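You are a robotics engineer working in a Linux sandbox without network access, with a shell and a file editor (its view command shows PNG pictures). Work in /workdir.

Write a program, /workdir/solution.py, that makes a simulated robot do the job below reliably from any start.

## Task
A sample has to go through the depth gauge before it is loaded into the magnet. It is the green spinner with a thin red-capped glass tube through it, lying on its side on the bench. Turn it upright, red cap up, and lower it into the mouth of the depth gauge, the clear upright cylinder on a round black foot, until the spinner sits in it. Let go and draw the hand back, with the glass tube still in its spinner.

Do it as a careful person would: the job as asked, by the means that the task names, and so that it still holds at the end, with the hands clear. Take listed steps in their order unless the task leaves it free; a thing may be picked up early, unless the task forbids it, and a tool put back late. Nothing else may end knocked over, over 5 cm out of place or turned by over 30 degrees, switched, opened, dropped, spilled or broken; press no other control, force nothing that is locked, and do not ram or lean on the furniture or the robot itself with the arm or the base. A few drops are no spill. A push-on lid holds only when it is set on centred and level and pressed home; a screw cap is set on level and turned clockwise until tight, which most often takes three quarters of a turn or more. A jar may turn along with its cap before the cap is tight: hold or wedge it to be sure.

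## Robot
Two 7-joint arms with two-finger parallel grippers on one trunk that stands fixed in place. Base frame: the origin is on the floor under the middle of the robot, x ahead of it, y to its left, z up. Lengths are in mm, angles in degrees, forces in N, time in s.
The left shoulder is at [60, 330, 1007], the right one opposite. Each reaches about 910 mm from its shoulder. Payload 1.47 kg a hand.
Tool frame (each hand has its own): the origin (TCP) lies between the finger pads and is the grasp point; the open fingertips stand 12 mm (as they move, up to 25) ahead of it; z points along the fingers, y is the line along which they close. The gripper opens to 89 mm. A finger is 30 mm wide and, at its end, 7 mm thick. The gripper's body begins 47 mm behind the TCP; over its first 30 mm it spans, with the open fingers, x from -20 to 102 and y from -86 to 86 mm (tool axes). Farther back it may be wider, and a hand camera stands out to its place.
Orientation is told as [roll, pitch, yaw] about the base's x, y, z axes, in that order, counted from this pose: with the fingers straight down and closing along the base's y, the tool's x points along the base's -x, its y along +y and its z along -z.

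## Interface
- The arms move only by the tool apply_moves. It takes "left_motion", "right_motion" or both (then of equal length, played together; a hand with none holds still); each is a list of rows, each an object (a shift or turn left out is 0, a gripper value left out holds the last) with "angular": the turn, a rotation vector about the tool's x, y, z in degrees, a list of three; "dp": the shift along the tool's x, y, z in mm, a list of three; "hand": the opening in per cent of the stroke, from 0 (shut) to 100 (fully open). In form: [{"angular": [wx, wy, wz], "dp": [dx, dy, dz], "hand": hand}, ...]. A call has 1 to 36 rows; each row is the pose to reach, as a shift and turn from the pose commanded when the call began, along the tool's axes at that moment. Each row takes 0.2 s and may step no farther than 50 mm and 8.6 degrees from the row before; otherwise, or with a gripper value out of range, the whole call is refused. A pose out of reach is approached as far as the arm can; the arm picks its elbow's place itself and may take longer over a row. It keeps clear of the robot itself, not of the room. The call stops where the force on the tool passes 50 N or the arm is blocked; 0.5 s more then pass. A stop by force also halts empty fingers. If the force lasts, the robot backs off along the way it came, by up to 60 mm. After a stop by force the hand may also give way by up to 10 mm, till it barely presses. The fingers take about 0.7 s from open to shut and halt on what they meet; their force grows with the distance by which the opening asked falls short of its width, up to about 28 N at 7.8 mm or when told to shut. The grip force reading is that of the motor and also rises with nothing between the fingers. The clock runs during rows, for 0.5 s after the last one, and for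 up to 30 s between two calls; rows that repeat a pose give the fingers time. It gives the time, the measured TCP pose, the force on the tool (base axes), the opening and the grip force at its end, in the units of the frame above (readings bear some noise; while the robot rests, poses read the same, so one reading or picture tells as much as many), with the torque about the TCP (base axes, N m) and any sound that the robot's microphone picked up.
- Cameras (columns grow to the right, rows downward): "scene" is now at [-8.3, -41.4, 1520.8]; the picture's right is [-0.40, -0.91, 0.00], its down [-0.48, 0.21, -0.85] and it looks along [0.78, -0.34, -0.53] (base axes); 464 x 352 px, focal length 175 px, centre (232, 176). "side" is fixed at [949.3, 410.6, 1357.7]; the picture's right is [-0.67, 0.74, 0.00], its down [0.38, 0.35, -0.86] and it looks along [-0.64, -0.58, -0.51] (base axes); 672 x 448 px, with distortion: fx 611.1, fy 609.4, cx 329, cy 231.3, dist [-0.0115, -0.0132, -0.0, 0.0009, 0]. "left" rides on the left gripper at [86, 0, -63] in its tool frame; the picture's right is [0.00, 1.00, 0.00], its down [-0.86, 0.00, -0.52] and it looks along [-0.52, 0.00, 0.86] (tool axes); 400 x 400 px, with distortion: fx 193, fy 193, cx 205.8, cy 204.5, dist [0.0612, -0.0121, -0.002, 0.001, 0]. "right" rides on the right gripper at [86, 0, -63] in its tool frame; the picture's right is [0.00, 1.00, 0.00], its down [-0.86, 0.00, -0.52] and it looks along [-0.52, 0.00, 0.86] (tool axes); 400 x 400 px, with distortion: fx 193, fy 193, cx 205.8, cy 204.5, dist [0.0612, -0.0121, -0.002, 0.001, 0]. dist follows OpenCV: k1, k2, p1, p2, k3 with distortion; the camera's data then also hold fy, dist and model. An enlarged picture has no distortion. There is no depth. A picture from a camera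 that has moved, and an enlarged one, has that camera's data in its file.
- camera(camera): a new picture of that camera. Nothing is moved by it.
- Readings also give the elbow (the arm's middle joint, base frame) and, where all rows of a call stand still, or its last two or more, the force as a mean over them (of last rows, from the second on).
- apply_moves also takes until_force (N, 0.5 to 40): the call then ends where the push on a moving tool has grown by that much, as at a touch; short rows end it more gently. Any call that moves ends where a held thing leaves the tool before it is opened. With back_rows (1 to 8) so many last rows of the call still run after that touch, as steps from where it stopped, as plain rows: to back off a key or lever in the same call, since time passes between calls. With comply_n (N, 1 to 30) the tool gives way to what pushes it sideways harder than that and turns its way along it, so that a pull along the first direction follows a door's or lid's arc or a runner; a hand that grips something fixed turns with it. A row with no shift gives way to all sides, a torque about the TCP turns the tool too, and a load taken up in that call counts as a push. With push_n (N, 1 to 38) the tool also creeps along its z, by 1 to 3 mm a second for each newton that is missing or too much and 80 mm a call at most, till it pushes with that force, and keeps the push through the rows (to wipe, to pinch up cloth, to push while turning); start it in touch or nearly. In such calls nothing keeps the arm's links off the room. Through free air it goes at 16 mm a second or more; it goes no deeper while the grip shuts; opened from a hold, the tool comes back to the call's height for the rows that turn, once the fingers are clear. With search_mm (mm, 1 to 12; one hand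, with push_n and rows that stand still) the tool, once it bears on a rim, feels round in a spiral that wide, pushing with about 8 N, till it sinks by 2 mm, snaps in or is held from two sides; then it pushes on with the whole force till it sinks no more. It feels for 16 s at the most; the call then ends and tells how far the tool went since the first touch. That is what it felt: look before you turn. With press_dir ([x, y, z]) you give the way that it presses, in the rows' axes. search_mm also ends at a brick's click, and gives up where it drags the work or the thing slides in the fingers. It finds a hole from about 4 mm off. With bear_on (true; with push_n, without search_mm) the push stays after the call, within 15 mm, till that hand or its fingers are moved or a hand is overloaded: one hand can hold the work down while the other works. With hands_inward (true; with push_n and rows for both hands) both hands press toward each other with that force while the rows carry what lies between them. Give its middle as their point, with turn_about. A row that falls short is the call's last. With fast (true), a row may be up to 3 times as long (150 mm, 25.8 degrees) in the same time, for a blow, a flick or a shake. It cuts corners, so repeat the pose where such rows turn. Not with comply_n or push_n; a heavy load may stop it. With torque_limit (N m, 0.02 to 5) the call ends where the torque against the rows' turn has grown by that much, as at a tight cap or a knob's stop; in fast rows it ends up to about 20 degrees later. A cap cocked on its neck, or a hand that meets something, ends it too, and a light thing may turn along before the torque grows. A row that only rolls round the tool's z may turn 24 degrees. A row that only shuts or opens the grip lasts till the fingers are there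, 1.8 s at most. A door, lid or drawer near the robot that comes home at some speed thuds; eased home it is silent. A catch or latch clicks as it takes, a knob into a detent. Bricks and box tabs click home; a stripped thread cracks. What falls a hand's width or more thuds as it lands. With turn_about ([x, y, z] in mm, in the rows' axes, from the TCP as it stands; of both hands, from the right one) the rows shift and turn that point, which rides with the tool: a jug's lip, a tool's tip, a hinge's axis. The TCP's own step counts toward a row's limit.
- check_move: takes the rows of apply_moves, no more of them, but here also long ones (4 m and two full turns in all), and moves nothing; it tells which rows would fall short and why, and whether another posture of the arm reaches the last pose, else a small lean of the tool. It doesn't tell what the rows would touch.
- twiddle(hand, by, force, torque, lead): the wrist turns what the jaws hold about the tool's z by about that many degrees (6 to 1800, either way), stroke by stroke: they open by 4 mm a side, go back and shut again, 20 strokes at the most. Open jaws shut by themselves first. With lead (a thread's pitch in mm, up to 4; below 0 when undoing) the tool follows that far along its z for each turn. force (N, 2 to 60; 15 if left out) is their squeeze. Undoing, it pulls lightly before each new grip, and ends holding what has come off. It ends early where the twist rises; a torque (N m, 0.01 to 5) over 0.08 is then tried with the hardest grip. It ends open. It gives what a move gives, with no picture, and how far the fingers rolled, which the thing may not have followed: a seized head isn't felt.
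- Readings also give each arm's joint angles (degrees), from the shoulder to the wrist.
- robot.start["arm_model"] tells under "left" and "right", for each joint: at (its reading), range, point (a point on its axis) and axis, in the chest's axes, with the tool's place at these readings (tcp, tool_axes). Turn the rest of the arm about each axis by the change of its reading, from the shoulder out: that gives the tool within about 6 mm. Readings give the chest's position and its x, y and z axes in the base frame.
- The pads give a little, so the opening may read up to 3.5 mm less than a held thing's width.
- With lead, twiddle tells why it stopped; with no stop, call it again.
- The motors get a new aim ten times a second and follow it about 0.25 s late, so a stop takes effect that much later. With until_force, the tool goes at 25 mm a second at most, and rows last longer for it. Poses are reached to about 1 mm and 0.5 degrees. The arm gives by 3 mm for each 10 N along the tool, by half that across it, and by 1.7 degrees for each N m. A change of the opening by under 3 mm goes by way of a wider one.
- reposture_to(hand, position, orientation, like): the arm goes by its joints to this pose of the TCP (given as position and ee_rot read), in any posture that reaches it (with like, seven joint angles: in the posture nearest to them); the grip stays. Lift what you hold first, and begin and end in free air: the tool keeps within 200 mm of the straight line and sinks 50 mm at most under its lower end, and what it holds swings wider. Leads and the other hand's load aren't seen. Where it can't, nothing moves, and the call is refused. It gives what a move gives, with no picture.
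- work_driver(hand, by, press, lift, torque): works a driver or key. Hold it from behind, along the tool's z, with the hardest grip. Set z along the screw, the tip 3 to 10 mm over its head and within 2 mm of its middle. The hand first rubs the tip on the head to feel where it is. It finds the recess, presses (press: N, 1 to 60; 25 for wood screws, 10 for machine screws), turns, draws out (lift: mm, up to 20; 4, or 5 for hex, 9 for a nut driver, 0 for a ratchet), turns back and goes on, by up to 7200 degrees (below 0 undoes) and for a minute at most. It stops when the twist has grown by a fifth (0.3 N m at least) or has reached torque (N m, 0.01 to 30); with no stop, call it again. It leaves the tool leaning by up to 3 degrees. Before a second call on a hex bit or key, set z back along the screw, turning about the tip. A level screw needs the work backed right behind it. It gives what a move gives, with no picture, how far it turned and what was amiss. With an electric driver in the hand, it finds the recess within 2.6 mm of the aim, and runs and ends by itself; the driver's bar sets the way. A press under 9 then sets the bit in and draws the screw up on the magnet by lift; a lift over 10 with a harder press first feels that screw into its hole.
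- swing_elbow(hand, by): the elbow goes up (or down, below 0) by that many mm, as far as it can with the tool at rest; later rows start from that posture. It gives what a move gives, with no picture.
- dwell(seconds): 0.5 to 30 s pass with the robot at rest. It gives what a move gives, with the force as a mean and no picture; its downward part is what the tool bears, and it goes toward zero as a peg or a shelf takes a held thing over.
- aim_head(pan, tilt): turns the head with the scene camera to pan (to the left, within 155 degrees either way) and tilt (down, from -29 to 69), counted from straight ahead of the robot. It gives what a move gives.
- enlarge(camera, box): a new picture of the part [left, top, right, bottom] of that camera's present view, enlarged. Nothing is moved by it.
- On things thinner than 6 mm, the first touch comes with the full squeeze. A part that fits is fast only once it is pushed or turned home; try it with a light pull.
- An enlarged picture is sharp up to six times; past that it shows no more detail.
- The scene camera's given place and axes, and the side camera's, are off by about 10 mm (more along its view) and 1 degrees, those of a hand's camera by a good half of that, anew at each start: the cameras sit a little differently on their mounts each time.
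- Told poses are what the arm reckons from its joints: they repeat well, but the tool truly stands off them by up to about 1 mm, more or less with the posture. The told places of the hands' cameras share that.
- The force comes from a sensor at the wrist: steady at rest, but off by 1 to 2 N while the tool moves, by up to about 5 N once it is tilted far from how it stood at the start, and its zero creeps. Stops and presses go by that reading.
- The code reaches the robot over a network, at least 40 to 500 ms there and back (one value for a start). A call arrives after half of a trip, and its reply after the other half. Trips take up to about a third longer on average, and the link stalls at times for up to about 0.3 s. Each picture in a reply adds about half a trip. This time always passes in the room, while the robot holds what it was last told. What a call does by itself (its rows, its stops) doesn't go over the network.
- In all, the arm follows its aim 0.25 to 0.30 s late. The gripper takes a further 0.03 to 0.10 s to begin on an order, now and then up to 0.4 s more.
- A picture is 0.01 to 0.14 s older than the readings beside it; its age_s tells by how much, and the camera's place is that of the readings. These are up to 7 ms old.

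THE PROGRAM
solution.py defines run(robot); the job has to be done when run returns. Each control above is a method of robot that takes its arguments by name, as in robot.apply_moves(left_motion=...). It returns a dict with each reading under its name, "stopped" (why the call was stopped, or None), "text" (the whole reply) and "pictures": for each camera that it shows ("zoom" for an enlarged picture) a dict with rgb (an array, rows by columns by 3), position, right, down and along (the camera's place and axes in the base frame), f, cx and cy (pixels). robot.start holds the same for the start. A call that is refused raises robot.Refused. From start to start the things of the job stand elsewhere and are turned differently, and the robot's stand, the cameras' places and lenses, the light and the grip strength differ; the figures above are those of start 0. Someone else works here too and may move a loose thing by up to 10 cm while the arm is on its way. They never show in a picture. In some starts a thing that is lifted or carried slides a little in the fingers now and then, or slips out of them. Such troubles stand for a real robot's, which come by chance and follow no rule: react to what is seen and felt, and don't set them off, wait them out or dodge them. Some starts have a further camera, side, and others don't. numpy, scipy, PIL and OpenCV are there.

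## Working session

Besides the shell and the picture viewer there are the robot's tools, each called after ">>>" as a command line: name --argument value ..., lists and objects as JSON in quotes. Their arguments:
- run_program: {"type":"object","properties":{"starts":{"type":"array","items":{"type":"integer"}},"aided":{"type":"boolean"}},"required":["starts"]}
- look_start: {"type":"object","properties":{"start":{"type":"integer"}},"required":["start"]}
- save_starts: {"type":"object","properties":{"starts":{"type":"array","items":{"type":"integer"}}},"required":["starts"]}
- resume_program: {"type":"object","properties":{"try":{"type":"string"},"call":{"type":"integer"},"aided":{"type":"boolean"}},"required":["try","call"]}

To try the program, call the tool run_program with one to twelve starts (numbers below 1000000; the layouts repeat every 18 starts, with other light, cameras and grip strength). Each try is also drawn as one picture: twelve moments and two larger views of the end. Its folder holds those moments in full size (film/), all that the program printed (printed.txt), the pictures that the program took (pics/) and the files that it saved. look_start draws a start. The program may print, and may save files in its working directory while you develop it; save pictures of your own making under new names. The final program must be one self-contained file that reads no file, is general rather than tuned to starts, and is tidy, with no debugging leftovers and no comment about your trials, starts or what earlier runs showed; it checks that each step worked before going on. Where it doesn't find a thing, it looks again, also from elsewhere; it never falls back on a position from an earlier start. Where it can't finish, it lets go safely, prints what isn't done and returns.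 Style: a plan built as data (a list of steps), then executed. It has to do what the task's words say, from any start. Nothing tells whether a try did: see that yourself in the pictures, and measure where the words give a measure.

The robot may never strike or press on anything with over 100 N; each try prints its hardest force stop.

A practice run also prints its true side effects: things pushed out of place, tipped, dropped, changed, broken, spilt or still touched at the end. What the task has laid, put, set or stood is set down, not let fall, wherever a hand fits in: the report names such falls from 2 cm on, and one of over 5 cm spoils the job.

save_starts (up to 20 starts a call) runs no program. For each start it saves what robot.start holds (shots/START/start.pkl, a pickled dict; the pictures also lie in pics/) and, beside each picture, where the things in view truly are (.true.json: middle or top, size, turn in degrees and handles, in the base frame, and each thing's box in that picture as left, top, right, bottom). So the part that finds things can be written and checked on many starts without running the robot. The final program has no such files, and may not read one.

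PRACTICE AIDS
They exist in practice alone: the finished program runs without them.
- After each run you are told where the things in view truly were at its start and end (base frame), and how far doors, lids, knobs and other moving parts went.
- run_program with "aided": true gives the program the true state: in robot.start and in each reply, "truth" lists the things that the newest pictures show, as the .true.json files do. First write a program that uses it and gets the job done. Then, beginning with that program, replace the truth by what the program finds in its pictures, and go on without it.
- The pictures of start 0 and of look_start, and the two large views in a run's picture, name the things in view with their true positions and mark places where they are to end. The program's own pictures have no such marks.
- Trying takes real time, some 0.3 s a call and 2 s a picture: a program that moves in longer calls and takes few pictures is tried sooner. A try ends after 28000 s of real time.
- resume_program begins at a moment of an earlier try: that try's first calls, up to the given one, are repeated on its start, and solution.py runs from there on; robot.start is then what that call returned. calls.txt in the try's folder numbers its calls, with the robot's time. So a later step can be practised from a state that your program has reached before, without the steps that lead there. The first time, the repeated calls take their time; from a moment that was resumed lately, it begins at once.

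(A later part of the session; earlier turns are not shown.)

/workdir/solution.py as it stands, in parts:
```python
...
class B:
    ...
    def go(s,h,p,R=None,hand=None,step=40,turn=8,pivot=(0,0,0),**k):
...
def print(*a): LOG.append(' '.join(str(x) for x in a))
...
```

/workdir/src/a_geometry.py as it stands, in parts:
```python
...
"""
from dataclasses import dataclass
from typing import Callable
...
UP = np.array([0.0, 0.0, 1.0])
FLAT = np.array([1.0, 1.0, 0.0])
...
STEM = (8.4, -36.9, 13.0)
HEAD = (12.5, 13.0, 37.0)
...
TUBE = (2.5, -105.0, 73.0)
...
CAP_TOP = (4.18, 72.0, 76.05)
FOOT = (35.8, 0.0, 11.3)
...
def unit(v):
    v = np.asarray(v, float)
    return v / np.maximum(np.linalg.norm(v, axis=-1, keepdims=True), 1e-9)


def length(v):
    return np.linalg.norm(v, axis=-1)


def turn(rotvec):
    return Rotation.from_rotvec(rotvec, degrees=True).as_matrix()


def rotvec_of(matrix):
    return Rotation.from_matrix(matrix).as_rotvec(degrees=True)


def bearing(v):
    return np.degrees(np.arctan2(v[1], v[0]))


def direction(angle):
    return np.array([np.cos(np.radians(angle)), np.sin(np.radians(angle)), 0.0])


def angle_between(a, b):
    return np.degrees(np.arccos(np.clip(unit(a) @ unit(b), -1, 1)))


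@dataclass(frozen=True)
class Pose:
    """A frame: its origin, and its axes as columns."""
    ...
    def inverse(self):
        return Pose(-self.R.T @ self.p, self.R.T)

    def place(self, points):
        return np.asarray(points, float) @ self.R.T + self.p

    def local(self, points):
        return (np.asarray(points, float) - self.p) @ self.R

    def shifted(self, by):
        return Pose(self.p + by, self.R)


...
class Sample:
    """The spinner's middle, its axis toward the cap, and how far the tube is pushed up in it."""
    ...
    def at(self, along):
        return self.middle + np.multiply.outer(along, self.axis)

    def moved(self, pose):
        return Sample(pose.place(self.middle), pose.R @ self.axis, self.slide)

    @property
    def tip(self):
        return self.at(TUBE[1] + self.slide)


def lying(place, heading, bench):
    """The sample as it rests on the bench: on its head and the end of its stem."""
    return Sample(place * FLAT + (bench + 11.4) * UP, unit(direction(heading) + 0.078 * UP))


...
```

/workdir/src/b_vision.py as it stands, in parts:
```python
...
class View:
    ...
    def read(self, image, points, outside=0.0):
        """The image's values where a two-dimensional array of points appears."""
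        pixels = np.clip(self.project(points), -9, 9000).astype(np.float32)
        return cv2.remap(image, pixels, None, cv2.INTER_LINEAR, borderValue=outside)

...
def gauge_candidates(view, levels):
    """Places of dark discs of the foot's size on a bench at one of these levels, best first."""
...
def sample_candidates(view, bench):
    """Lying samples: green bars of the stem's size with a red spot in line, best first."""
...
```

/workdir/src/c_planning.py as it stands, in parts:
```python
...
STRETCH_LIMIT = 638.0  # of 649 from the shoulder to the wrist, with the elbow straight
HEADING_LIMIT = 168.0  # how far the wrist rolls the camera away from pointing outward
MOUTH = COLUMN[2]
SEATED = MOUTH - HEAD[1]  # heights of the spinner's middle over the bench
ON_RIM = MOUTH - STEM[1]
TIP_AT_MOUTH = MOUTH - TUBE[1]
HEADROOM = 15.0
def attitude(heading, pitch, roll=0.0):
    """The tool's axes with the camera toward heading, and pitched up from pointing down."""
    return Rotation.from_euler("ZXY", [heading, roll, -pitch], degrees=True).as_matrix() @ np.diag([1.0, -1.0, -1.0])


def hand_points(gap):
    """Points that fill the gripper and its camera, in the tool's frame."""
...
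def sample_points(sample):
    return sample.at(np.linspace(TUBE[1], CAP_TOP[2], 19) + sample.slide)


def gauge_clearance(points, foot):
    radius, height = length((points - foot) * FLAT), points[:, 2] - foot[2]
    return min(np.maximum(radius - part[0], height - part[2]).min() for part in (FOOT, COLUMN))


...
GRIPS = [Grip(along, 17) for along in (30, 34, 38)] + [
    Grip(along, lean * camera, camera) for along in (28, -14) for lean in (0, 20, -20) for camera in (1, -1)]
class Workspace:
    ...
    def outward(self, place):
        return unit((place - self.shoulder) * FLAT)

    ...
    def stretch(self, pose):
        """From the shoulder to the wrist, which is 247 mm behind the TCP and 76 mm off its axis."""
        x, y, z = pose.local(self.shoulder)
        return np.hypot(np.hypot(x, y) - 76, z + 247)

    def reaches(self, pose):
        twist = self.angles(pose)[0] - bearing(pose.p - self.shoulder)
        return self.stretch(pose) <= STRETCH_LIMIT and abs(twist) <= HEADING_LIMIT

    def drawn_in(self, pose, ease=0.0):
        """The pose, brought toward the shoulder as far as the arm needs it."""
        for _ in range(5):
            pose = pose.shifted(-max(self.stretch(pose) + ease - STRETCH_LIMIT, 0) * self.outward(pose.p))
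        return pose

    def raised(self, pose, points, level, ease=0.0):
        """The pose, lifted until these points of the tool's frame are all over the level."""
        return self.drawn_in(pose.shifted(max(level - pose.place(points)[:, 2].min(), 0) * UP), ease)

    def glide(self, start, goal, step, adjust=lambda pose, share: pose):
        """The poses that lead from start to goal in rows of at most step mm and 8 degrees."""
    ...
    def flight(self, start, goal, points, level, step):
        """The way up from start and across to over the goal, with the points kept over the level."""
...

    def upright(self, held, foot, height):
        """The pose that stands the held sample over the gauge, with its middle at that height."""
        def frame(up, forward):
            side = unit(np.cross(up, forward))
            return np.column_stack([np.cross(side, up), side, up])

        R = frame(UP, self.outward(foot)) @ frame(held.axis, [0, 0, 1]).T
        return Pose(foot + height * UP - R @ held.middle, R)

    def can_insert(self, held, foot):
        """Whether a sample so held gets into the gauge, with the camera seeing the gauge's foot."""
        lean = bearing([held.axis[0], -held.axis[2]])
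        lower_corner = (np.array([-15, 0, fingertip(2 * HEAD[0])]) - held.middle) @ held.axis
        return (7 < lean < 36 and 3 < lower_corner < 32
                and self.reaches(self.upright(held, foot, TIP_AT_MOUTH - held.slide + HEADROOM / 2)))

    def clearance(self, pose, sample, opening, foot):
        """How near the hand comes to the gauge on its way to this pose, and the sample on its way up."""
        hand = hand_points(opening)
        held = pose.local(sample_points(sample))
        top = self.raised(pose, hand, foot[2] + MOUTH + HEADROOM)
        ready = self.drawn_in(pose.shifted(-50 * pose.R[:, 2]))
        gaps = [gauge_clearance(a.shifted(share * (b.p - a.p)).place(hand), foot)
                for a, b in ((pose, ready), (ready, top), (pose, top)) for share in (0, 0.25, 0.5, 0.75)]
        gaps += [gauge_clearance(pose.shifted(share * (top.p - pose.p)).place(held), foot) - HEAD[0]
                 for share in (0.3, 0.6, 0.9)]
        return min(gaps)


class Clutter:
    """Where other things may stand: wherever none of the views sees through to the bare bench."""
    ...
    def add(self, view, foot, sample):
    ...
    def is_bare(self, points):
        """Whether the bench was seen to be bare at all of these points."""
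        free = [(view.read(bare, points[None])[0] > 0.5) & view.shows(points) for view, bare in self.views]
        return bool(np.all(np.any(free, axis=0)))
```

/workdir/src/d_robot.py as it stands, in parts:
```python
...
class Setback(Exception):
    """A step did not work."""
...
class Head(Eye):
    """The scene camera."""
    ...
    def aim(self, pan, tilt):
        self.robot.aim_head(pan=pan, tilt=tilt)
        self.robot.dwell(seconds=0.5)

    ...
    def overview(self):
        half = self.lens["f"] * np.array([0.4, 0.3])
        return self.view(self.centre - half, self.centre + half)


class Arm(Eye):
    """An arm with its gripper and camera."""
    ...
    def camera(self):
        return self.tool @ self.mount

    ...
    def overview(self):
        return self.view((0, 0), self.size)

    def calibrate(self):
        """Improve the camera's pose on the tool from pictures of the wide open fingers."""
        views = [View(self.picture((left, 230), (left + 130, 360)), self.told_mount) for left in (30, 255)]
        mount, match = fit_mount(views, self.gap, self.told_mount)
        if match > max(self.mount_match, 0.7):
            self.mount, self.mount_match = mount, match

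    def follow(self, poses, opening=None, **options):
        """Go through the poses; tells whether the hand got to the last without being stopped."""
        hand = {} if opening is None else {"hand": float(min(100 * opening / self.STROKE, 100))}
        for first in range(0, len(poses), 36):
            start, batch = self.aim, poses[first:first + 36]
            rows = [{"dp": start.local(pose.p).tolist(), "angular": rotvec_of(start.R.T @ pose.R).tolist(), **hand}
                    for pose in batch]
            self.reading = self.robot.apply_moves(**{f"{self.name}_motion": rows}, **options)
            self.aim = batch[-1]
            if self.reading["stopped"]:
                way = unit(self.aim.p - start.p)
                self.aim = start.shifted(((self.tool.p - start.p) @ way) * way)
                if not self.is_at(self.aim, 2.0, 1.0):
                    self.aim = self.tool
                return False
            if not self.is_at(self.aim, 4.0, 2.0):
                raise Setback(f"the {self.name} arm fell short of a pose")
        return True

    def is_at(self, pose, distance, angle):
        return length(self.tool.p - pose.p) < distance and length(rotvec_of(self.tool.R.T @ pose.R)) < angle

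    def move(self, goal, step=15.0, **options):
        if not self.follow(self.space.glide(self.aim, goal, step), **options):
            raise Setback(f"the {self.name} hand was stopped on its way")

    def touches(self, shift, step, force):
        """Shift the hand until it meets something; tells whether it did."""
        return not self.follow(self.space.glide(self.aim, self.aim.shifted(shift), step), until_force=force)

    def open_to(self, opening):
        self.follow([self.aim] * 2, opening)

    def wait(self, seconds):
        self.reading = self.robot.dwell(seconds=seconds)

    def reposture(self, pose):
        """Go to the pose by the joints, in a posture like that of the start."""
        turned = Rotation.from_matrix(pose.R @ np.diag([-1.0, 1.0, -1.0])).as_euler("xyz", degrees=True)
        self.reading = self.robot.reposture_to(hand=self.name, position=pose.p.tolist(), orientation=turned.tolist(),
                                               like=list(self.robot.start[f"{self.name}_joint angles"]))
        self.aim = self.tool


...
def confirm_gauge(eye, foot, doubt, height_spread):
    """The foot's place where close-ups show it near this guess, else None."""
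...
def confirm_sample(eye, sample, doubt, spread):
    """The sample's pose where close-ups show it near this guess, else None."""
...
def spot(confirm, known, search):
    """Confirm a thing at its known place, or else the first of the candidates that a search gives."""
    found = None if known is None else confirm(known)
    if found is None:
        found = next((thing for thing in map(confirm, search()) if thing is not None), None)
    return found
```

```bash
cd /workdir && python - <<'EOF'
p='/workdir/src/c_planning.py'; s=open(p).read()
s=s.replace('''        def frame(up, forward):
            side = unit(np.cross(up, forward))
            return np.column_stack([np.cross(side, up), side, up])

        R = frame(UP, self.outward(foot)) @ frame(held.axis, [0, 0, 1]).T
        return Pose(foot + height * UP - R @ held.middle, R)
''','''        return placing(held, Sample(foot + height * UP, UP), self.outward(foot))
''').replace('''@dataclass(frozen=True)
class Grip:''','''def placing(held, target, forward):
    """The pose that brings the held sample onto the target, with the fingers pointing about forward."""
    def frame(axis, ahead):
        side = unit(np.cross(axis, ahead))
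        return np.column_stack([np.cross(side, axis), side, axis])

    R = frame(target.axis, forward) @ frame(held.axis, [0, 0, 1]).T
    return Pose(target.middle - R @ held.middle, R)


@dataclass(frozen=True)
class Grip:''').replace('''        gaps += [gauge_clearance(pose.shifted(share * (top.p - pose.p)).place(held), foot) - HEAD[0]
                 for share in (0.3, 0.6, 0.9)]
''','''        if not sample.stands:
            gaps += [gauge_clearance(sample_points(sample) + share * (top.p - pose.p), foot) - HEAD[0]
                     for share in (0.3, 0.6, 0.9)]
''').replace('''        held = pose.local(sample_points(sample))
''','').replace('''        ready = self.drawn_in(pose.shifted(-50 * pose.R[:, 2]))
''','''        ready = self.backed_off(pose)
''').replace('''    def raised(self''','''    def backed_off(self, pose, distance=50.0):
        return self.drawn_in(pose.shifted(-distance * pose.R[:, 2]))

    def raised(self''').replace('''    def upright(self''','''    def looking(self, target, heading, pitch):
        """A pose whose camera has the target 300 mm ahead, well clear of the fingers."""
        R = attitude(heading, pitch)
        return Pose(target - R @ [-40, 0, 210], R)

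    def gripping(self, grip, sample, bench):
        """A lying sample is taken from above, a standing one from the shoulder's side."""
        return grip.pose(sample, -self.outward(sample.middle) if sample.stands else UP, bench)

    def upright(self''')
open(p,'w').write(s)
p='/workdir/src/a_geometry.py'; s=open(p).read()
s=s.replace('''    def tip(self):
        return self.at(TUBE[1] + self.slide)
''','''    def stands(self):
        return self.axis[2] > 0.7
''')
open(p,'w').write(s)
EOF
cat > src/e_job.py <<'EOF'


# ---------------------------------------------------------------------------- the job

HEAD_AIMS = [(0, 43), (0, 58), (25, 45), (-25, 45), (0, 30), (45, 55), (-45, 55)]  # pan, tilt
HAND_LOOKS = [(120, 15), (20, 35), (-120, 15), (70, 5), (-60, 25)]  # heading away from the other arm, pitch
BENCH_LEVELS = np.arange(640, 961, 40)
FEELING = [np.zeros(3)] + [radius * direction(angle + 25 * radius) for radius in (1.2, 2.2) for angle in (0, 180, 60, 240, 120, 300)]

# How far a sample may be from a guess: along it, sideways, up; yaw, pitch; the tube's slide.
FROM_AFAR = (30, 30, 5, 20, 1, 3)
FROM_NEAR = (20, 20, 10, 20, 5, 3)
IN_HAND = (10, 10, 10, 10, 10, 0.01)


class Job:
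    """What is known of the things, and the steps that act on them."""

    def __init__(self, robot):
        self.head = Head(robot, "scene")
        self.arms = [Arm(robot, "right"), Arm(robot, "left")]
        self.arm = self.arms[0]
        self.foot = None  # the middle of the gauge's underside, and with that the bench's height
        self.sample = None  # where the sample was last seen at rest
        self.held = None  # the sample in the tool's frame, while it is held
        self.hold_seen = False
        self.grip = None
        self.failed_grips = []
        self.clutter = Clutter()

    # ------------------------------------------------------------------------ helpers

    def bulk(self):
        """The points that travel with the tool, and the level over which they meet nothing."""
        points, level = hand_points(self.arm.gap), self.foot[2] + MOUTH
        if self.held is None:
            return points, max(level, self.sample.at(CAP_TOP[2])[2]) + 2 * HEADROOM
        return np.concatenate([points, sample_points(self.held)]), level + HEADROOM

    def fly(self, goal):
        """Go up and across to over the goal."""
        arm = self.arm
        if not arm.follow(arm.space.flight(arm.aim, goal, *self.bulk(), 40 if self.held is None else 20)):
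            raise Setback(f"the {arm.name} hand was stopped on its way")

    def change_to(self, arm):
        if arm is not self.arm:
            self.fly(self.arm.rest)
            self.arm = arm

    def find_gauge(self, eye, view, doubt=14.0, height_spread=40.0):
        levels = BENCH_LEVELS if self.foot is None else self.foot[2:]
        return spot(lambda guess: confirm_gauge(eye, guess, doubt, height_spread), self.foot,
                    lambda: gauge_candidates(view or eye.overview(), levels))

    def find_sample(self, eye, view, spread):
        return spot(lambda guess: confirm_sample(eye, guess, 10, spread), self.sample,
                    lambda: sample_candidates(view, self.foot[2]))

    def height(self):
        """How high the held spinner's middle is over the bench."""
        return self.arm.tool.place(self.held.middle)[2] - self.foot[2]

    def still_holds(self):
        return self.arm.gap > self.grip.width - 5

    def grip_cost(self, arm, grip, sample):
        """How unwelcome a grip is; one that cannot go on to the gauge costs over 100."""
        pose = arm.space.gripping(grip, sample, self.foot[2])
        if not arm.space.reaches(pose):
            return np.inf
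        clearance = arm.space.clearance(pose, sample, grip.opening, self.foot)
        if clearance < 0.5:
            return np.inf
        return (GRIPS.index(grip) + 10 * max(4 - clearance, 0) + 2 * (arm is not self.arm)
                + 100 * (not arm.space.can_insert(sample.moved(pose.inverse()), self.foot))
                + 2000 * self.crowding(pose, grip.opening) + 60 * self.failed_grips.count((arm, grip)))

    def crowding(self, pose, opening):
        points = pose.place(hand_points(opening))
        low = points[points[:, 2] < self.foot[2] + 90]
        return self.clutter.share(low) if len(low) else 0.0

    def best_grip(self, arms):
        options = [(self.grip_cost(arm, grip, self.sample), arm, grip) for arm in arms for grip in GRIPS]
        cost, arm, grip = min(options, key=lambda option: option[0])
        if cost == np.inf:
            raise Setback("no hand can get at the sample")
        return arm, grip

    def better_place(self):
        """The nearest way to lay the held sample so that a hand can take it on to the gauge, and that hand."""
        origin, heading, bench = self.sample.middle, bearing(self.sample.axis), self.foot[2]
        changes = [(x, y, by) for x in range(-125, 126, 25) for y in range(-125, 126, 25) for by in range(-180, 180, 15)]
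        for x, y, by in sorted(changes, key=lambda change: np.hypot(*change[:2]) + abs(change[2])):
            target = lying(origin + [x, y, 0], heading + by, bench)
            pose = placing(self.held, target, -UP)
            if not self.arm.space.reaches(pose, 8):
                continue
            for arm in self.arms:
                next_pose = arm.space.gripping(GRIPS[0], target, bench)
                if (arm.space.reaches(next_pose, 15)
                        and arm.space.can_insert(target.moved(next_pose.inverse()), self.foot)
                        and self.has_room(target, pose) and self.grip_cost(arm, GRIPS[0], target) < 10):
                    return target, arm
        return None, None

    def has_room(self, target, pose):
        """Whether the held sample can be laid there with the hand in this pose."""
        line = sample_points(target) * FLAT + self.foot[2] * UP
        beside = 18 * np.cross(UP, target.axis)
        return (gauge_clearance(line, self.foot) > 0 and length((line - self.foot) * FLAT).min() > FOOT[0] + 25
                and self.clutter.is_bare(np.concatenate([line - beside, line, line + beside]))
                and self.arm.space.clearance(pose, target, self.grip.opening, self.foot) > 10
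                and self.crowding(pose, self.grip.opening) < 0.004)

    def recheck_sample(self):
        sample = confirm_sample(self.arm, self.sample, 8, FROM_NEAR)
        if sample is None:
            self.sample = lying(self.sample.middle, bearing(self.sample.axis), self.foot[2])
            raise Setback("the sample is no longer where it was")
        moved, self.sample = length(sample.at(30) - self.sample.at(30)), sample
        if moved > 8:
            raise Setback("the sample has moved")

    def recheck_gauge(self):
        """Look at the gauge from where the hand is; where it is not in its place, look for it from elsewhere."""
        foot = confirm_gauge(self.arm, self.foot, 6, 1.0)
        if foot is not None:
            self.foot = foot * FLAT + self.foot[2] * UP
            return
        for heading, pitch in HAND_LOOKS[1:]:
            self.fly(self.arm.space.looking(self.foot, heading * self.arm.side, pitch))
            foot = self.find_gauge(self.arm, None, height_spread=1.0)
            if foot is not None:
                self.foot = foot * FLAT + self.foot[2] * UP
                raise Setback("the gauge had to be found again")
        raise Setback("the gauge is not to be seen")

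    def line_up(self, height, tolerance, offset=0.0):
        """Bring the stem over the gauge's mouth by sight, with the spinner's middle at that height."""
        arm = self.arm
        for _ in range(3):
            self.look_at_hold()
            self.recheck_gauge()
            if self.hold_is_unfit():
                raise Setback("the sample has slid too far in the fingers")
            goal, tool = arm.space.upright(self.held, self.foot + offset, height), arm.tool
            stem_end = self.held.at(STEM[1])
            miss = length((goal.place(stem_end) - tool.place(stem_end)) * FLAT)
            if miss < tolerance and arm.is_at(goal, 10.0, 0.7):
                return
            arm.move(Pose(arm.aim.p + goal.p - tool.p, goal.R @ tool.R.T @ arm.aim.R), step=4, until_force=5)
            if miss < 3 * tolerance:
                return

    # ------------------------------------------------------------------------ steps

    def clear_view(self):
        if self.sample is not None:
            self.fly(self.arm.rest)
        for arm in self.arms:
            arm.move(arm.rest, step=40)

    def survey(self):
        foot = sample = None
        for pan, tilt in HEAD_AIMS:
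            self.head.aim(pan, tilt)
            view = self.head.overview()
            if foot is None:
                foot = self.find_gauge(self.head, view)
                self.foot = self.foot if foot is None else foot
            if sample is None and self.foot is not None:
                sample = self.find_sample(self.head, view, FROM_AFAR)
            if foot is not None and sample is not None:
                self.sample = sample
                self.arm = min(self.arms, key=lambda arm: arm.space.stretch(arm.space.gripping(GRIPS[0], sample, foot[2])))
                return
        raise Setback(f"the {'gauge' if foot is None else 'sample'} is not to be seen")

    def measure(self):
        arm, heights, sightings = self.arm, [], 0
        self.clutter = Clutter()
        for heading, pitch in HAND_LOOKS:
            self.fly(arm.space.looking((self.foot + self.sample.middle) / 2, heading * arm.side, pitch))
            if arm.gap < arm.STROKE - 2:
                arm.open_to(arm.STROKE)
            if arm.mount_match < 0.9:
                arm.calibrate()
            if arm.mount_match < 0.8:
                continue
            view = arm.overview()
            foot = self.find_gauge(arm, view)
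            if foot is not None:
                heights.append(foot[2])
                self.foot = foot * FLAT + np.mean(heights) * UP
            sample = self.find_sample(arm, view, FROM_NEAR)
            if sample is not None:
                self.sample, sightings = sample, sightings + 1
            self.clutter.add(view, self.foot, self.sample)
            if len(heights) >= 2 and sightings >= 2:
                return
        if not heights or not sightings:
            raise Setback(f"the {arm.name} hand's camera does not show both things")

    def choose_grip(self):
        arm, self.grip = self.best_grip([self.arm] if self.sample.stands else self.arms)
        if arm is not self.arm:
            self.change_to(arm)
            self.measure()
            self.grip = self.best_grip([arm])[1]

    def reach(self):
        arm = self.arm

        def pose():
            return arm.space.gripping(self.grip, self.sample, self.foot[2])

        self.fly(arm.space.backed_off(pose()))
        foot = self.find_gauge(arm, None, 8, 1.0)
        if foot is not None and length(foot - self.foot) > 6:
            raise Setback("the gauge has moved")
        arm.open_to(self.grip.opening)
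        self.recheck_sample()
        self.feel_way(arm.space.backed_off(pose()))
        self.recheck_sample()
        self.feel_way(arm.space.backed_off(pose(), 25), pose().shifted(4 * UP))
        if self.sample.stands or not arm.touches(-8 * UP, 1.2, 3):
            self.feel_way(pose())
        else:
            arm.move(arm.aim.shifted(2 * UP))

    def feel_way(self, *goals):
        """Go toward the grip, stopping at any touch; a grip that meets something is less welcome after."""
        for goal in goals:
            if not self.arm.follow(self.arm.space.glide(self.arm.aim, goal, 10), until_force=4):
                self.failed_grips.append((self.arm, self.grip))
                raise Setback("the hand met something on its way to the spinner")

    def close(self):
        self.arm.open_to(self.grip.width - 10)
        if not self.grip.width - 4 < self.arm.gap < self.grip.width + 2:
            raise Setback("the fingers did not close on the spinner")
        self.held, self.failed_grips = self.sample.moved(self.arm.tool.inverse()), []

    def lift(self):
        self.arm.move(self.arm.space.drawn_in(self.arm.aim.shifted(30 * UP)), step=10)

    def look_at_hold(self):
        if not self.still_holds():
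            raise Setback("the sample has slipped out of the fingers")
        tool, held = self.arm.tool, self.held
        pinch = held.at(self.grip.along)
        swings = [turn([0, angle, 0]) for angle in (0, 12, -12, 25, -25)]
        sample = confirm_sample(self.arm, held.moved(tool), 5, IN_HAND) or spot(
            lambda guess: confirm_sample(self.arm, guess, 10, FROM_NEAR), None,
            lambda: [held.moved(tool @ Pose(pinch - swing @ pinch, swing)) for swing in swings])
        self.hold_seen = sample is not None
        if self.hold_seen:
            self.held = sample.moved(tool.inverse())

    def hold_is_unfit(self):
        return not (self.hold_seen and self.arm.space.can_insert(self.held, self.foot))

    def lay_better(self):
        target, arm = self.better_place()
        self.lay(target or self.sample)
        if arm is None:
            raise Setback("no hand can bring the sample to the gauge")
        self.change_to(arm)

    def lay(self, target):
        """Set the held sample down by touch, and let go."""
        arm = self.arm
        pose = placing(self.held, target, arm.space.outward(target.middle) if target.stands else -UP)
        self.fly(pose)
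        if arm.follow(arm.space.glide(arm.aim, pose.shifted(8 * UP), 10), until_force=4):
            arm.touches(-14 * UP, 1.2, 3)
        if arm.tool.p[2] > pose.p[2] + 15:
            raise Setback("the sample did not get down to the bench")
        self.sample, self.held = target, None
        arm.follow([arm.aim.shifted(0.5 * UP)] * 3, self.grip.opening)
        arm.move(arm.space.backed_off(arm.aim), step=10)

    def turn_upright(self):
        self.fly(self.arm.space.upright(self.held, self.foot, TIP_AT_MOUTH - self.held.slide))

    def lead_tube_in(self):
        self.line_up(TIP_AT_MOUTH - self.held.slide + HEADROOM / 2, 1.0)
        if self.arm.touches((ON_RIM + 6 - self.height()) * UP, 5, 3) and self.height() > ON_RIM + 15:
            raise Setback("the tube did not go into the gauge")

    def seat(self):
        arm = self.arm
        for offset in FEELING:
            self.line_up(ON_RIM + 6, 0.25, offset)
            arm.touches((SEATED - 6 - self.height()) * UP, 2, 3)
            if self.height() < ON_RIM - 8:
                break
            arm.move(arm.aim.shifted(6 * UP))
        if self.still_holds() and self.height() > SEATED + 3:
            arm.touches((SEATED - 6 - self.height()) * UP, 1.5, 5)
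        self.look_at_hold()
        if self.height() > SEATED + 12:
            raise Setback("the spinner did not go down into its seat")

    def let_go(self):
        self.sample, self.held = Sample(self.foot + SEATED * UP, UP, self.sample.slide), None
        self.arm.open_to(55)
        self.arm.move(self.arm.space.backed_off(self.arm.aim, 80))

    def check_result(self):
        arm = self.arm
        arm.open_to(arm.STROKE)
        foot = self.find_gauge(arm, None, 8, 1.0)
        self.foot = self.foot if foot is None else foot * FLAT + self.foot[2] * UP
        guesses = [Sample(self.foot + height * UP, UP, self.sample.slide) for height in np.linspace(SEATED, ON_RIM, 4)]
        sample = spot(lambda guess: confirm_sample(arm, guess, 8, FROM_NEAR), None, lambda: guesses)
        self.sample = sample or lying(self.foot, 0, self.foot[2])
        if sample is None or length(sample.middle - guesses[0].middle) > 5 or angle_between(sample.axis, UP) > 6:
            raise Setback("the spinner is not seen sitting in the gauge with its tube")

    def draw_back(self):
        self.fly(self.arm.rest)

    # ------------------------------------------------------------------------ after a setback

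    def take_stock(self):
        """Find out whether the sample is still held, and regain a known pose of the arm."""
        arm = self.arm
        arm.wait(1.5)
        if self.held is not None and not self.still_holds():
            last = self.held.moved(arm.tool)
            self.sample, self.held = lying(last.middle, bearing(last.axis), self.foot[2]), None
        if not arm.is_at(arm.aim, 4.0, 2.0):
            arm.aim = arm.tool
            if self.sample is not None:
                points, level = self.bulk()
                arm.regain(arm.space.raised(arm.tool, points, level + 60, ease=40))
        if self.held is None and self.grip is not None and arm.gap < self.grip.opening - 2:
            arm.open_to(self.grip.opening)

    def give_up(self):
        self.take_stock()
        if self.held is not None:
            self.lay(self.sample)
        self.clear_view()


@dataclass(frozen=True)
class Step:
    """A step of the plan. After a setback the plan goes on at retry, or at HOLD while the sample is held."""
    name: str
    action: Callable
    retry: str
    only_if: Callable = None
    then: str = None


CLEAR = "move the hands out of the view"
MEASURE = "measure the gauge and the sample from close by"
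HOLD = "see how the sample sits in the fingers"
LET_GO = "let go"

PLAN = [
    Step(CLEAR, Job.clear_view, retry=CLEAR),
    Step("find the gauge and the sample", Job.survey, retry=CLEAR),
    Step(MEASURE, Job.measure, retry=CLEAR, only_if=lambda job: not job.sample.stands),
    Step("choose a hand and a grip", Job.choose_grip, retry=MEASURE),
    Step("reach for the spinner", Job.reach, retry=MEASURE),
    Step("grip the spinner", Job.close, retry=MEASURE),
    Step("lift the sample", Job.lift, retry=MEASURE),
    Step(HOLD, Job.look_at_hold, retry=MEASURE),
    Step("lay the sample down for a better grip", Job.lay_better, retry=MEASURE, only_if=Job.hold_is_unfit, then=MEASURE),
    Step("turn the sample upright over the gauge", Job.turn_upright, retry=MEASURE),
    Step("lead the tube into the gauge's mouth", Job.lead_tube_in, retry=LET_GO),
    Step("lower the spinner into its seat", Job.seat, retry=LET_GO),
    Step(LET_GO, Job.let_go, retry=LET_GO),
    Step("check that the spinner sits in the gauge with its tube", Job.check_result, retry=MEASURE),
    Step("draw the hand back", Job.draw_back, retry="draw the hand back"),
]
MOST_DETOURS = 12


def run(robot):
    job = Job(robot)
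    names = [step.name for step in PLAN]
    index = detours = 0
    while index < len(PLAN) and detours <= MOST_DETOURS:
        step, jump = PLAN[index], None
        try:
            if job.upset:
                job.take_stock()
                job.upset, jump = False, step.retry if job.held is None else HOLD
            elif step.only_if is None or step.only_if(job):
                step.action(job)
                jump = step.then
                detours += jump is not None
            index = index + 1 if jump is None else names.index(jump)
        except (Setback, robot.Refused) as setback:
            print(f"Could not {step.name}: {setback}.")
            job.upset, detours = True, detours + 1
    if index == len(PLAN):
        print("Done: the spinner sits upright in the depth gauge with its tube, and the hands are clear.")
        return
    try:
        job.give_up()
    except (Setback, robot.Refused) as setback:
        print(f"Could not clear the hands: {setback}.")
    print("Not done: " + "; ".join(step.name for step in PLAN[index:] if step.then is None) + ".")
EOF
python - <<'EOF'
p='/workdir/src/e_job.py'; s=open(p).read()
s=s.replace('''        self.clutter = Clutter()

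    # ----''','''        self.clutter = Clutter()
        self.upset = False

    # ----''',1)
open(p,'w').write(s)
p='/workdir/src/c_planning.py'; s=open(p).read()
s=s.replace('''    def reaches(self, pose):''','''    def reaches(self, pose, margin=0.0):''').replace("self.stretch(pose) <= STRETCH_LIMIT and abs(twist) <= HEADING_LIMIT","self.stretch(pose) + margin <= STRETCH_LIMIT and abs(twist) + margin <= HEADING_LIMIT")
open(p,'w').write(s)
p='/workdir/src/d_robot.py'; s=open(p).read()
s=s.replace('''    def reposture(self, pose):
        """Go to the pose by the joints, in a posture like that of the start."""
        turned''','''    def regain(self, pose):
        """Get to an easy pose in free air, however far off the aim is, in a posture like that of the start."""
        with suppress(Setback):
            self.move(pose)
        self.aim = self.tool
        turned''')
open(p,'w').write(s)
p='/workdir/src/a_geometry.py'; s=open(p).read()
s=s.replace('from dataclasses','from contextlib import suppress\nfrom dataclasses')
open(p,'w').write(s)
EOF
cat > devtail.py <<'EOF'


# ======== development logging (not part of the final program)
import pickle as _pk, time as _time, traceback as _tb
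np.set_printoptions(precision=2, suppress=True, linewidth=250)
_L=[]; _PICS=[]; _T={}; _S={}
def _log(*a): _L.append(' '.join(str(x) for x in a))
def _note(o):
    t=o.get('truth')
    if t is None: return
    if isinstance(t,dict): t=t['things']
    for x in t:
        if 'centre' in x:
            if x['name']=='tube cap' and x['centre'][1]>300: continue
            _T[x['name']]=np.array(x['centre'],float)
        elif x['name']=='depth gauge': _T['goal']=np.array(x['top'],float)
class _Robot:
    def __init__(s,r): s._r=r; s.start=r.start; s.Refused=r.Refused; _note(r.start); _S.update(r.start)
    def __getattr__(s,name):
        def f(**k):
            o=getattr(s._r,name)(**k); _note(o)
            if 'left_position' in o:
                _S.update(o); h='left' if 'left_motion' in k or k.get('hand')=='left' else 'right'
                rows=k.get(h+'_motion',[])
                _log('   ',o['time_s'],name,h,len(rows),{a:b for a,b in k.items() if not a.endswith('motion')},np.array(rows[-1]['dp']) if rows else '',rows[-1].get('hand','') if rows else '','->',o[h+'_position'],'J',[round(j) for j in o[h+'_joint angles']],'F',o[h+'_contact_force'],'gap',o[h+'_finger_gap'],[l[:150] for l in o['text'].split('\n') if not l.startswith(('left','right','chest','head','time','truth'))],_T.get('loaded spinner',''))
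            for n,p in o.get('pictures',{}).items():
                _PICS.append(dict(n=len(_PICS),k=k,pic=p,s={a:b for a,b in _S.items() if a not in('pictures','truth')},t=dict(_T)))
            return o
        return f
def _wrap():
    g=globals(); fg,fs,fm=fit_gauge,fit_sample,fit_mount
    def fit_gauge_(view,guess,doubt,hs):
        r=fg(view,guess,doubt,hs); _PICS[-1].update(kind='G',cam=(view.camera.p,view.camera.R),guess=guess,doubt=doubt,spread=hs,out=r[0],match=r[1])
        _log('      G#%d'%(len(_PICS)-1),guess,'->',r[0],round(r[1],2),'err',(r[0]-_T['goal']+[0,0,81]) if 'goal' in _T else ''); return r
    def fit_sample_(view,guess,doubt,sp):
        r=fs(view,guess,doubt,sp); s=r[0]; _PICS[-1].update(kind='S',cam=(view.camera.p,view.camera.R),guess=(guess.middle,guess.axis,guess.slide),doubt=doubt,spread=sp,out=(s.middle,s.axis,s.slide),match=r[1])
        h=s.moved(view.tool.inverse()) if view.tool is not None and view.gap<30 else None
        _log('      S#%d'%(len(_PICS)-1),guess.middle,'->',s.middle,s.axis,round(s.slide,1),{k:round(v,2) for k,v in r[1].items()},'err',(s.middle-_T['loaded spinner']) if 'loaded spinner' in _T else '',*(('held',h.middle,round(bearing([h.axis[0],-h.axis[2]]),1)) if h else ())); return r
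    def fit_mount_(views,gap,guess):
        r=fm(views,gap,guess); _log('      M#%d'%(len(_PICS)-1),r[0].p-guess.p,rotvec_of(r[0].R@guess.R.T),round(r[1],2)); return r
    g.update(fit_gauge=fit_gauge_,fit_sample=fit_sample_,fit_mount=fit_mount_)
    def w(st):
        def act(job):
            _log('STEP',st.name); t=_time.process_time()
            try: st.action(job)
            finally: _log('  cpu %.1f'%(_time.process_time()-t),job.arm.name,job.grip,'foot',job.foot,'stretch %.0f'%job.arm.space.stretch(job.arm.tool),'low %.1f'%job.arm.tool.place(hand_points(job.arm.gap))[:,2].min(),'height %.1f'%job.height() if job.held else '')
        return Step(st.name,act,st.retry,st.only_if,st.then)
    PLAN[:]=[w(s) for s in PLAN]
    import builtins
    def pr(*a): _log('PRINT',*a); builtins.print(*a)
    g['print']=pr
_run=run
def run(robot):
    _wrap()
    try: _run(_Robot(robot))
    except Exception: _log(_tb.format_exc()); raise
    finally:
        open('mylog.txt','w').write('\n'.join(_L)+'\n'); _pk.dump(_PICS,open('log.pkl','wb'))
EOF
cat > build.sh <<'EOF'
#!/bin/sh
cd /workdir; cat src/*.py > solution.py; [ "$1" = dev ] && cat devtail.py $2 >> solution.py; python -c "import solution" && wc -l solution.py
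EOF
chmod +x build.sh; cp solution.py tmp/proto.py; ./build.sh dev; python -m pyflakes solution.py 2>&1 | head
```

```text
1291 solution.py
python3.13: No module named pyflakes
```

>>> run_program --starts '[8,13]' --aided true

```text
start 8: the program ran to its end; ended at 100 s after 63 calls; force stops 0; side effects: none; picture: runs/006_start8/film.png
truly, at the start (base frame, mm): loaded spinner middle [643.0, -35.0, 811.0], turned -11.0 degrees; depth gauge top [747.0, -10.0, 881.0], turned -90.0 degrees
truly, at the end (base frame, mm): loaded spinner middle [748.0, -8.0, 918.0], turned 40.0 degrees; depth gauge top [747.0, -9.0, 881.0], turned -90.0 degrees; tube cap middle [722.0, 416.0, 982.0], turned -90.0 degrees; tube cap middle [722.0, 448.0, 982.0], turned -90.0 degrees; tube cap middle [722.0, 480.0, 982.0], turned -90.0 degrees; tube cap middle [722.0, 512.0, 982.0], turned -90.0 degrees; empty blue-capped tube middle [722.0, 416.0, 895.0], turned -90.0 degrees; tube cap middle [722.0, 544.0, 982.0], turned -90.0 degrees; empty white-capped tube middle [722.0, 448.0, 895.0], turned -90.0 degrees
Done: the spinner sits upright in the depth gauge with its tube, and the hands are clear.

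start 13: the program ran to its end; ended at 96 s after 49 calls; force stops 0; side effects: none; picture: runs/006_start13/film.png
truly, at the start (base frame, mm): loaded spinner middle [693.0, -36.0, 811.0], turned -10.0 degrees; depth gauge top [735.0, -20.0, 881.0], turned -90.0 degrees; bare spinner middle [708.0, 155.0, 843.0], turned -30.0 degrees
truly, at the end (base frame, mm): loaded spinner middle [736.0, -20.0, 918.0], turned 40.0 degrees; depth gauge top [735.0, -20.0, 881.0], turned -90.0 degrees; tube cap middle [693.0, 416.0, 982.0], turned -90.0 degrees; tube cap middle [693.0, 448.0, 982.0], turned -90.0 degrees; tube cap middle [693.0, 480.0, 982.0], turned -90.0 degrees; tube cap middle [693.0, 512.0, 982.0], turned -90.0 degrees; empty blue-capped tube middle [693.0, 416.0, 895.0], turned -90.0 degrees; tube cap middle [693.0, 544.0, 982.0], turned -90.0 degrees; empty white-capped tube middle [693.0, 448.0, 895.0], turned -90.0 degrees; filled yellow-capped tube middle [693.0, 480.0, 895.0], turned -90.0 degrees; tube cap middle [693.0, 576.0, 982.0], turned -90.0 degrees; filled green-capped tube middle [693.0, 512.0, 895.0], turned -90.0 degrees; bare spinner middle [708.0, 290.0, 843.0], turned -90.0 degrees
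Done: the spinner sits upright in the depth gauge with its tube, and the hands are clear.
```

```bash
cd /workdir && cut -c1-230 runs/006_start8/mylog.txt | sed 's/apply_moves//; s/  */ /g'
```

```text
STEP move the hands out of the view
 3.2 right 12 {} [ -42.8 -131.2 11.1] -> [379.6, -329.9, 1152.1] J [39, -32, -25, 112, -13, 98, -75] F [0.0, 0.1, -0.1] gap 88.9 [] [643. -35. 811.]
 6.6 left 12 {} [ -3.4 223.86 31.71] -> [379.7, 330.0, 1151.7] J [24, -30, -16, 113, -8, 96, -81] F [0.4, -0.2, 0.2] gap 88.9 [] [643. -35. 811.]
 cpu 0.0 right None foot None stretch 462 low 1140.0 
STEP find the gauge and the sample
 8.2 aim_head right 0 {'pan': 0, 'tilt': 43} -> [379.5, -330.1, 1152.0] J [38, -32, -25, 112, -13, 98, -75] F [0.2, -0.1, 0.2] gap 88.9 [] [643. -35. 811.]
 9.5 dwell right 0 {'seconds': 0.5} -> [379.5, -330.1, 1152.0] J [38, -32, -25, 112, -13, 98, -75] F [-0.3, 0.1, 0.1] gap 88.9 [] [643. -35. 811.]
 G#1 [698. 12. 840.] -> [741.97 13.07 805. ] 0.88 err [-5.03 23.07 5. ]
 S#2 [637.75 -16.4 816.4 ] -> [638.84 -13.88 814.87] [ 0.1 -0.99 0.09] -0.0 {'green': 0.93, 'red': 1.0, 'dark': 0.94} err [-4.16 21.12 3.87]
 cpu 0.5 right None foot [741.97 13.07 805. ] stretch 462 low 1140.0 
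STEP measure the gauge and the sample from close by
 18.4 right 28 {} [282.4 204.95 128.87] -> [584.5, -47.2, 1023.5] J [32, 43, -2, 45, -6, 105, 150] F [0.3, -0.4, 1.0] gap 88.9 [] [643. -35. 811.]
 M#4 [ 12.69 -0.16 -14.93] [0.25 0.06 0.5 ] 0.97
 G#6 [741.97 13.07 805. ] -> [747.6 -10.49 800.73] 0.8 err [ 0.6 -0.49 0.73]
 G#7 [747.6 -10.49 800.73] -> [747.89 -10.47 800.3 ] 0.8 err [ 0.89 -0.47 0.3 ]
 S#8 [638.84 -13.88 814.87] -> [639.73 -13.95 813.23] [ 0.09 -0.99 0.09] -0.0 {'green': 0.25, 'red': 0.0, 'dark': 0.0} err [-3.27 21.05 2.23]
 S#9 [642.76 -34.59 811.7 ] -> [642.81 -35.22 811.96] [ 0.09 -0.99 0.08] -0.2 {'green': 0.93, 'red': 0.98, 'dark': 1.0} err [-0.19 -0.22 0.96]
 26.9 right 14 {} [-65.06 3.26 5.38] -> [612.0, 7.1, 1001.1] J [35, 21, 6, 93, -41, 55, 81] F [0.0, 0.8, 0.8] gap 88.9 [] [643. -35. 811.]
 G#11 [747.89 -10.47 800.3 ] -> [747.14 -9.98 800.5 ] 0.88 err [0.14 0.02 0.5 ]
 S#12 [642.81 -35.22 811.96] -> [642.47 -34.85 810.87] [ 0.1 -0.99 0.09] -0.1 {'green': 0.98, 'red': 0.83, 'dark': 0.98} err [-0.53 0.15 -0.13]
 cpu 0.5 right None foot [747.14 -9.98 800.4 ] stretch 526 low 982.6 
STEP choose a hand and a grip
 cpu 0.0 right Grip(along=30, lean=17, camera=1) foot [747.14 -9.98 800.4 ] stretch 526 low 982.6 
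STEP reach for the spinner
 32.1 right 11 {} [36.67 71.13 55.97] -> [647.2, -81.1, 976.6] J [14, 32, 7, 73, 9, 72, 102] F [0.3, -0.3, -0.7] gap 88.9 [] [643. -35. 811.]
 G#13 [747.14 -9.98 800.4 ] -> [747.61 -10.56 800.48] 0.92 err [ 0.61 -0.56 0.48]
 34.4 right 2 {} [0. 0. 0.] 38.20224719101124 -> [647.1, -80.8, 976.4] J [14, 32, 7, 73, 9, 72, 102] F [0.3, 0.1, -0.9] gap 33.9 [] [643. -35. 811.]
 S#14 [642.47 -34.85 810.87] -> [642.88 -35.86 812.27] [ 0.1 -0.99 0.09] -0.3 {'green': 0.86, 'red': 1.0, 'dark': 1.0} err [-0.12 -0.86 1.27]
 39.9 right 10 {'until_force': 4} [21.7 -0.2 95.94] -> [646.6, -82.2, 877.7] J [14, 35, 6, 84, 10, 59, 99] F [0.1, -0.3, -0.5] gap 33.9 [] [643. -35. 811.]
 S#15 [642.88 -35.86 812.27] -> [642.58 -36.93 811.56] [ 0.09 -0.99 0.09] -0.4 {'green': 0.93, 'red': 1.0, 'dark': 0.98} err [-0.42 -1.93 0.56]
 42.4 right 3 {'until_force': 4} [ 0.84 0.48 24.83] -> [646.2, -77.9, 853.8] J [15, 37, 6, 85, 10, 56, 99] F [0.1, -0.2, -0.4] gap 33.9 [] [643. -35. 811.]
 44.2 right 3 {'until_force': 4} [-0.82 -0. 21.09] -> [645.6, -72.1, 832.7] J [16, 39, 6, 86, 10, 53, 99] F [0.2, 0.1, -0.3] gap 33.9 [] [643. -35. 811.]
 46.5 right 7 {'until_force': 3} [1.64 0. 7.83] -> [645.8, -72.5, 827.1] J [16, 39, 6, 86, 10, 52, 99] F [0.4, -0.2, 1.8] gap 33.9 [] [643. -35. 811.]
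 47.7 right 1 {'until_force': 4} [-0.82 -0. -3.91] -> [645.6, -72.6, 828.9] J [16, 39, 6, 86, 10, 53, 99] F [0.3, -0.2, -0.8] gap 33.9 [] [643. -35. 811.]
 cpu 0.2 right Grip(along=30, lean=17, camera=1) foot [747.14 -9.98 800.4 ] stretch 554 low 801.8 
STEP grip the spinner
 49.5 right 2 {} [0. 0. 0.] 16.853932584269664 -> [645.6, -72.6, 828.9] J [16, 39, 6, 86, 10, 52, 99] F [0.4, -0.3, -0.8] gap 24.6 [] [642. -35. 811.]
 cpu 0.0 right Grip(along=30, lean=17, camera=1) foot [747.14 -9.98 800.4 ] stretch 553 low 801.4 height 11.2
STEP lift the sample
 51.2 right 4 {} [ -6.17 -0. -29.36] -> [645.4, -72.6, 859.4] J [16, 37, 6, 85, 10, 56, 100] F [0.4, -0.3, -0.9] gap 24.6 [] [642. -35. 842.]
 cpu 0.0 right Grip(along=30, lean=17, camera=1) foot [747.14 -9.98 800.4 ] stretch 557 low 831.9 height 41.6
STEP see how the sample sits in the fingers
 S#16 [642.38 -36.96 842. ] -> [642.2 -36.15 841.95] [ 0.08 -0.99 0.08] -0.4 {'green': 1.0, 'red': 1.0, 'dark': 0.77} err [ 0.2 -1.15 0.95] held [-32.17 -0.14 24.68] 16.6
 cpu 0.1 right Grip(along=30, lean=17, camera=1) foot [747.14 -9.98 800.4 ] stretch 557 low 831.9 height 41.5
STEP turn the sample upright over the gauge
 57.9 right 24 {} [ -94.52 -92.95 -215.83] -> [733.7, -15.9, 1090.1] J [8, 27, 16, 81, -150, 0, 142] F [1.1, 1.3, -0.4] gap 24.6 [] [ 747. -10. 1051.]
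 cpu 0.0 right Grip(along=30, lean=17, camera=1) foot [747.14 -9.98 800.4 ] stretch 492 low 1068.5 height 251.8
STEP lead the tube into the gauge's mouth
 S#17 [ 746.7 -9.87 1052.18] -> [ 746.88 -9.78 1052.18] [ 0. -0. 1.] -0.4 {'green': 1.0, 'red': 1.0, 'dark': 0.79} err [-0.12 0.22 1.18] held [-32.1 -0.14 24.87] 16.7
 G#18 [747.14 -9.98 800.4 ] -> [744.56 -8.15 800.5 ] 0.86 err [-2.44 1.85 0.5 ]
 G#19 [744.56 -8.15 800.5 ] -> [744.44 -8.11 800.48] 0.86 err [-2.56 1.89 0.48]
 61.2 right 3 {'until_force': 5} [-8.04 -2.66 0.75] -> [731.3, -14.0, 1081.3] J [6, 27, 20, 83, -153, 2, 143] F [0.7, 1.4, -0.8] gap 24.6 [] [ 745. -8. 1043.]
 65.0 right 14 {'until_force': 3} [-66.32 -0.78 19.6 ] -> [730.9, -14.0, 1012.4] J [-6, 33, 35, 90, -159, 13, 142] F [0.6, 1.0, -1.0] gap 24.6 [] [745. -8. 974.]
 cpu 0.1 right Grip(along=30, lean=17, camera=1) foot [744.44 -8.11 800.4 ] stretch 483 low 990.8 height 174.2
STEP lower the spinner into its seat
 S#20 [744.28 -7.84 974.56] -> [744.31 -7.84 974.4 ] [-0. 0. 1.] -0.4 {'green': 1.0, 'red': 1.0, 'dark': 0.79} err [-0.69 0.16 0.4 ] held [-32.25 -0.13 24.93] 16.6
 G#21 [744.44 -8.11 800.4 ] -> [746.39 -8.66 800.09] 0.71 err [-0.61 1.34 0.09]
 67.3 right 1 {'until_force': 5} [0.37 1.62 1.57] -> [732.9, -14.7, 1012.5] J [-5, 33, 35, 90, -158, 13, 141] F [0.1, 1.2, -0.4] gap 24.6 [] [747. -9. 974.]
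 S#22 [746.41 -8.61 974.53] -> [746.4 -8.59 974.51] [-0. -0. 1.] -0.4 {'green': 1.0, 'red': 1.0, 'dark': 0.81} err [-0.6 0.41 0.51] held [-32.26 -0.15 24.94] 16.6
 G#23 [746.39 -8.66 800.4 ] -> [746.61 -8.28 800.13] 0.69 err [-0.39 1.72 0.13]
 69.7 right 1 {'until_force': 5} [-0.02 -0.1 0.48] -> [733.0, -14.2, 1012.2] J [-5, 34, 35, 89, -158, 12, 141] F [1.0, 1.3, -0.5] gap 24.6 [] [746. -8. 974.]
 71.8 right 31 {'until_force': 3} [-59.02 -0.51 17.81] -> [733.4, -14.4, 1006.8] J [-6, 34, 35, 90, -159, 13, 141] F [1.1, 1.3, 0.2] gap 24.6 ["stopped in row 6 (right hand): the force on the tool changed by as m
 73.0 right 1 {} [ 5.74 0.05 -1.73] -> [733.3, -14.3, 1012.8] J [-6, 34, 35, 89, -158, 12, 140] F [0.6, 1.4, -1.0] gap 24.6 [] [747. -8. 974.]
 S#24 [746.41 -8.14 974.68] -> [746.4 -8.17 974.74] [0. 0. 1.] -0.4 {'green': 1.0, 'red': 1.0, 'dark': 0.79} err [-0.6 -0.17 0.74] held [-32.22 -0.13 24.9 ] 16.6
 G#25 [746.61 -8.28 800.4 ] -> [746.79 -8.98 800.25] 0.7 err [-0.21 1.02 0.25]
 75.3 right 1 {'until_force': 5} [-0.2 0.68 1.12] -> [735.2, -14.8, 1011.7] J [-6, 34, 35, 90, -158, 13, 140] F [0.4, 1.2, -0.6] gap 24.6 [] [749. -9. 973.]
 S#26 [748.64 -8.76 973.74] -> [748.66 -8.75 973.69] [-0. 0. 1.] -0.4 {'green': 1.0, 'red': 1.0, 'dark': 0.81} err [-0.34 0.25 0.69] held [-32.26 -0.13 24.94] 16.6
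 G#27 [746.79 -8.98 800.4 ] -> [746.73 -9.13 800.05] 0.67 err [-0.27 0.87 0.05]
 77.7 right 1 {'until_force': 5} [ 0.44 -0.45 -0.8 ] -> [734.0, -14.6, 1013.1] J [-6, 34, 35, 90, -158, 13, 140] F [0.8, 1.4, -0.6] gap 24.6 [] [748. -9. 974.]
 S#28 [747.46 -8.55 975.09] -> [747.45 -8.57 975.14] [-0. 0. 1.] -0.4 {'green': 0.94, 'red': 1.0, 'dark': 0.79} err [-0.55 0.43 1.14] held [-32.22 -0.12 24.91] 16.6
 G#29 [746.73 -9.13 800.4 ] -> [746.58 -8.89 800.39] 0.68 err [-0.42 1.11 0.39]
 80.1 right 1 {'until_force': 5} [-0.67 -0.06 0.58] -> [733.9, -14.5, 1011.5] J [-5, 34, 35, 89, -157, 13, 140] F [0.8, 1.4, -0.9] gap 24.6 [] [747. -9. 973.]
 87.2 right 31 {'until_force': 3} [-58.44 -0.22 17.59] -> [734.5, -14.3, 956.8] J [-8, 39, 38, 92, -164, 20, 142] F [0.6, 1.2, 0.2] gap 24.6 ["stopped in row 31 (right hand): the force on the tool changed by as m
 S#30 [747.65 -8.26 918.73] -> [747.68 -8.31 918.97] [0. 0. 1.] -0.4 {'green': 0.79, 'red': 1.0, 'dark': 0.81} err [-0.32 0.69 0.97] held [-31.99 -0.05 24.85] 16.8
 cpu 0.5 right Grip(along=30, lean=17, camera=1) foot [746.58 -8.89 800.4 ] stretch 489 low 935.1 height 118.6
STEP let go
 89.5 right 2 {} [0. 0. 0.] 61.79775280898876 -> [734.5, -14.3, 956.7] J [-8, 39, 38, 92, -164, 20, 142] F [0.9, 1.3, -0.3] gap 54.2 [] [748. -8. 918.]
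 91.6 right 6 {} [ -0. 0. -80.] -> [664.7, -47.4, 979.1] J [-26, 27, 54, 112, -165, 24, 145] F [0.5, 1.7, -0.6] gap 54.2 [] [748. -8. 918.]
 cpu 0.0 right Grip(along=30, lean=17, camera=1) foot [746.58 -8.89 800.4 ] stretch 410 low 958.2 
STEP check that the spinner sits in the gauge with its tube
 93.3 right 2 {} [0. 0. 0.] 100.0 -> [664.7, -47.0, 979.3] J [-26, 27, 54, 112, -165, 24, 145] F [0.5, 1.3, -0.4] gap 88.5 [] [748. -8. 918.]
 G#31 [746.58 -8.89 800.4 ] -> [747.05 -8.49 799.94] 0.84 err [ 0.05 0.51 -0.06]
 S#32 [747.05 -8.49 918.4 ] -> [746.13 -8.36 920.1 ] [-0.01 -0.02 1. ] -0.7 {'green': 0.77, 'red': 1.0, 'dark': 0.83} err [-1.87 -0.36 2.1 ]
 cpu 0.1 right Grip(along=30, lean=17, camera=1) foot [747.05 -8.49 800.4 ] stretch 410 low 961.1 
STEP draw the hand back
 100.0 right 17 {} [ 55.25 135.27 -411.96] -> [378.9, -329.5, 1152.4] J [-89, 58, 138, 108, -38, 116, -44] F [0.3, 0.0, -0.3] gap 88.5 [] [748. -8. 918.]
 cpu 0.0 right Grip(along=30, lean=17, camera=1) foot [747.05 -8.49 800.4 ] stretch 462 low 1140.0 
PRINT Done: the spinner sits upright in the depth gauge with its tube, and the hands are clear.
```

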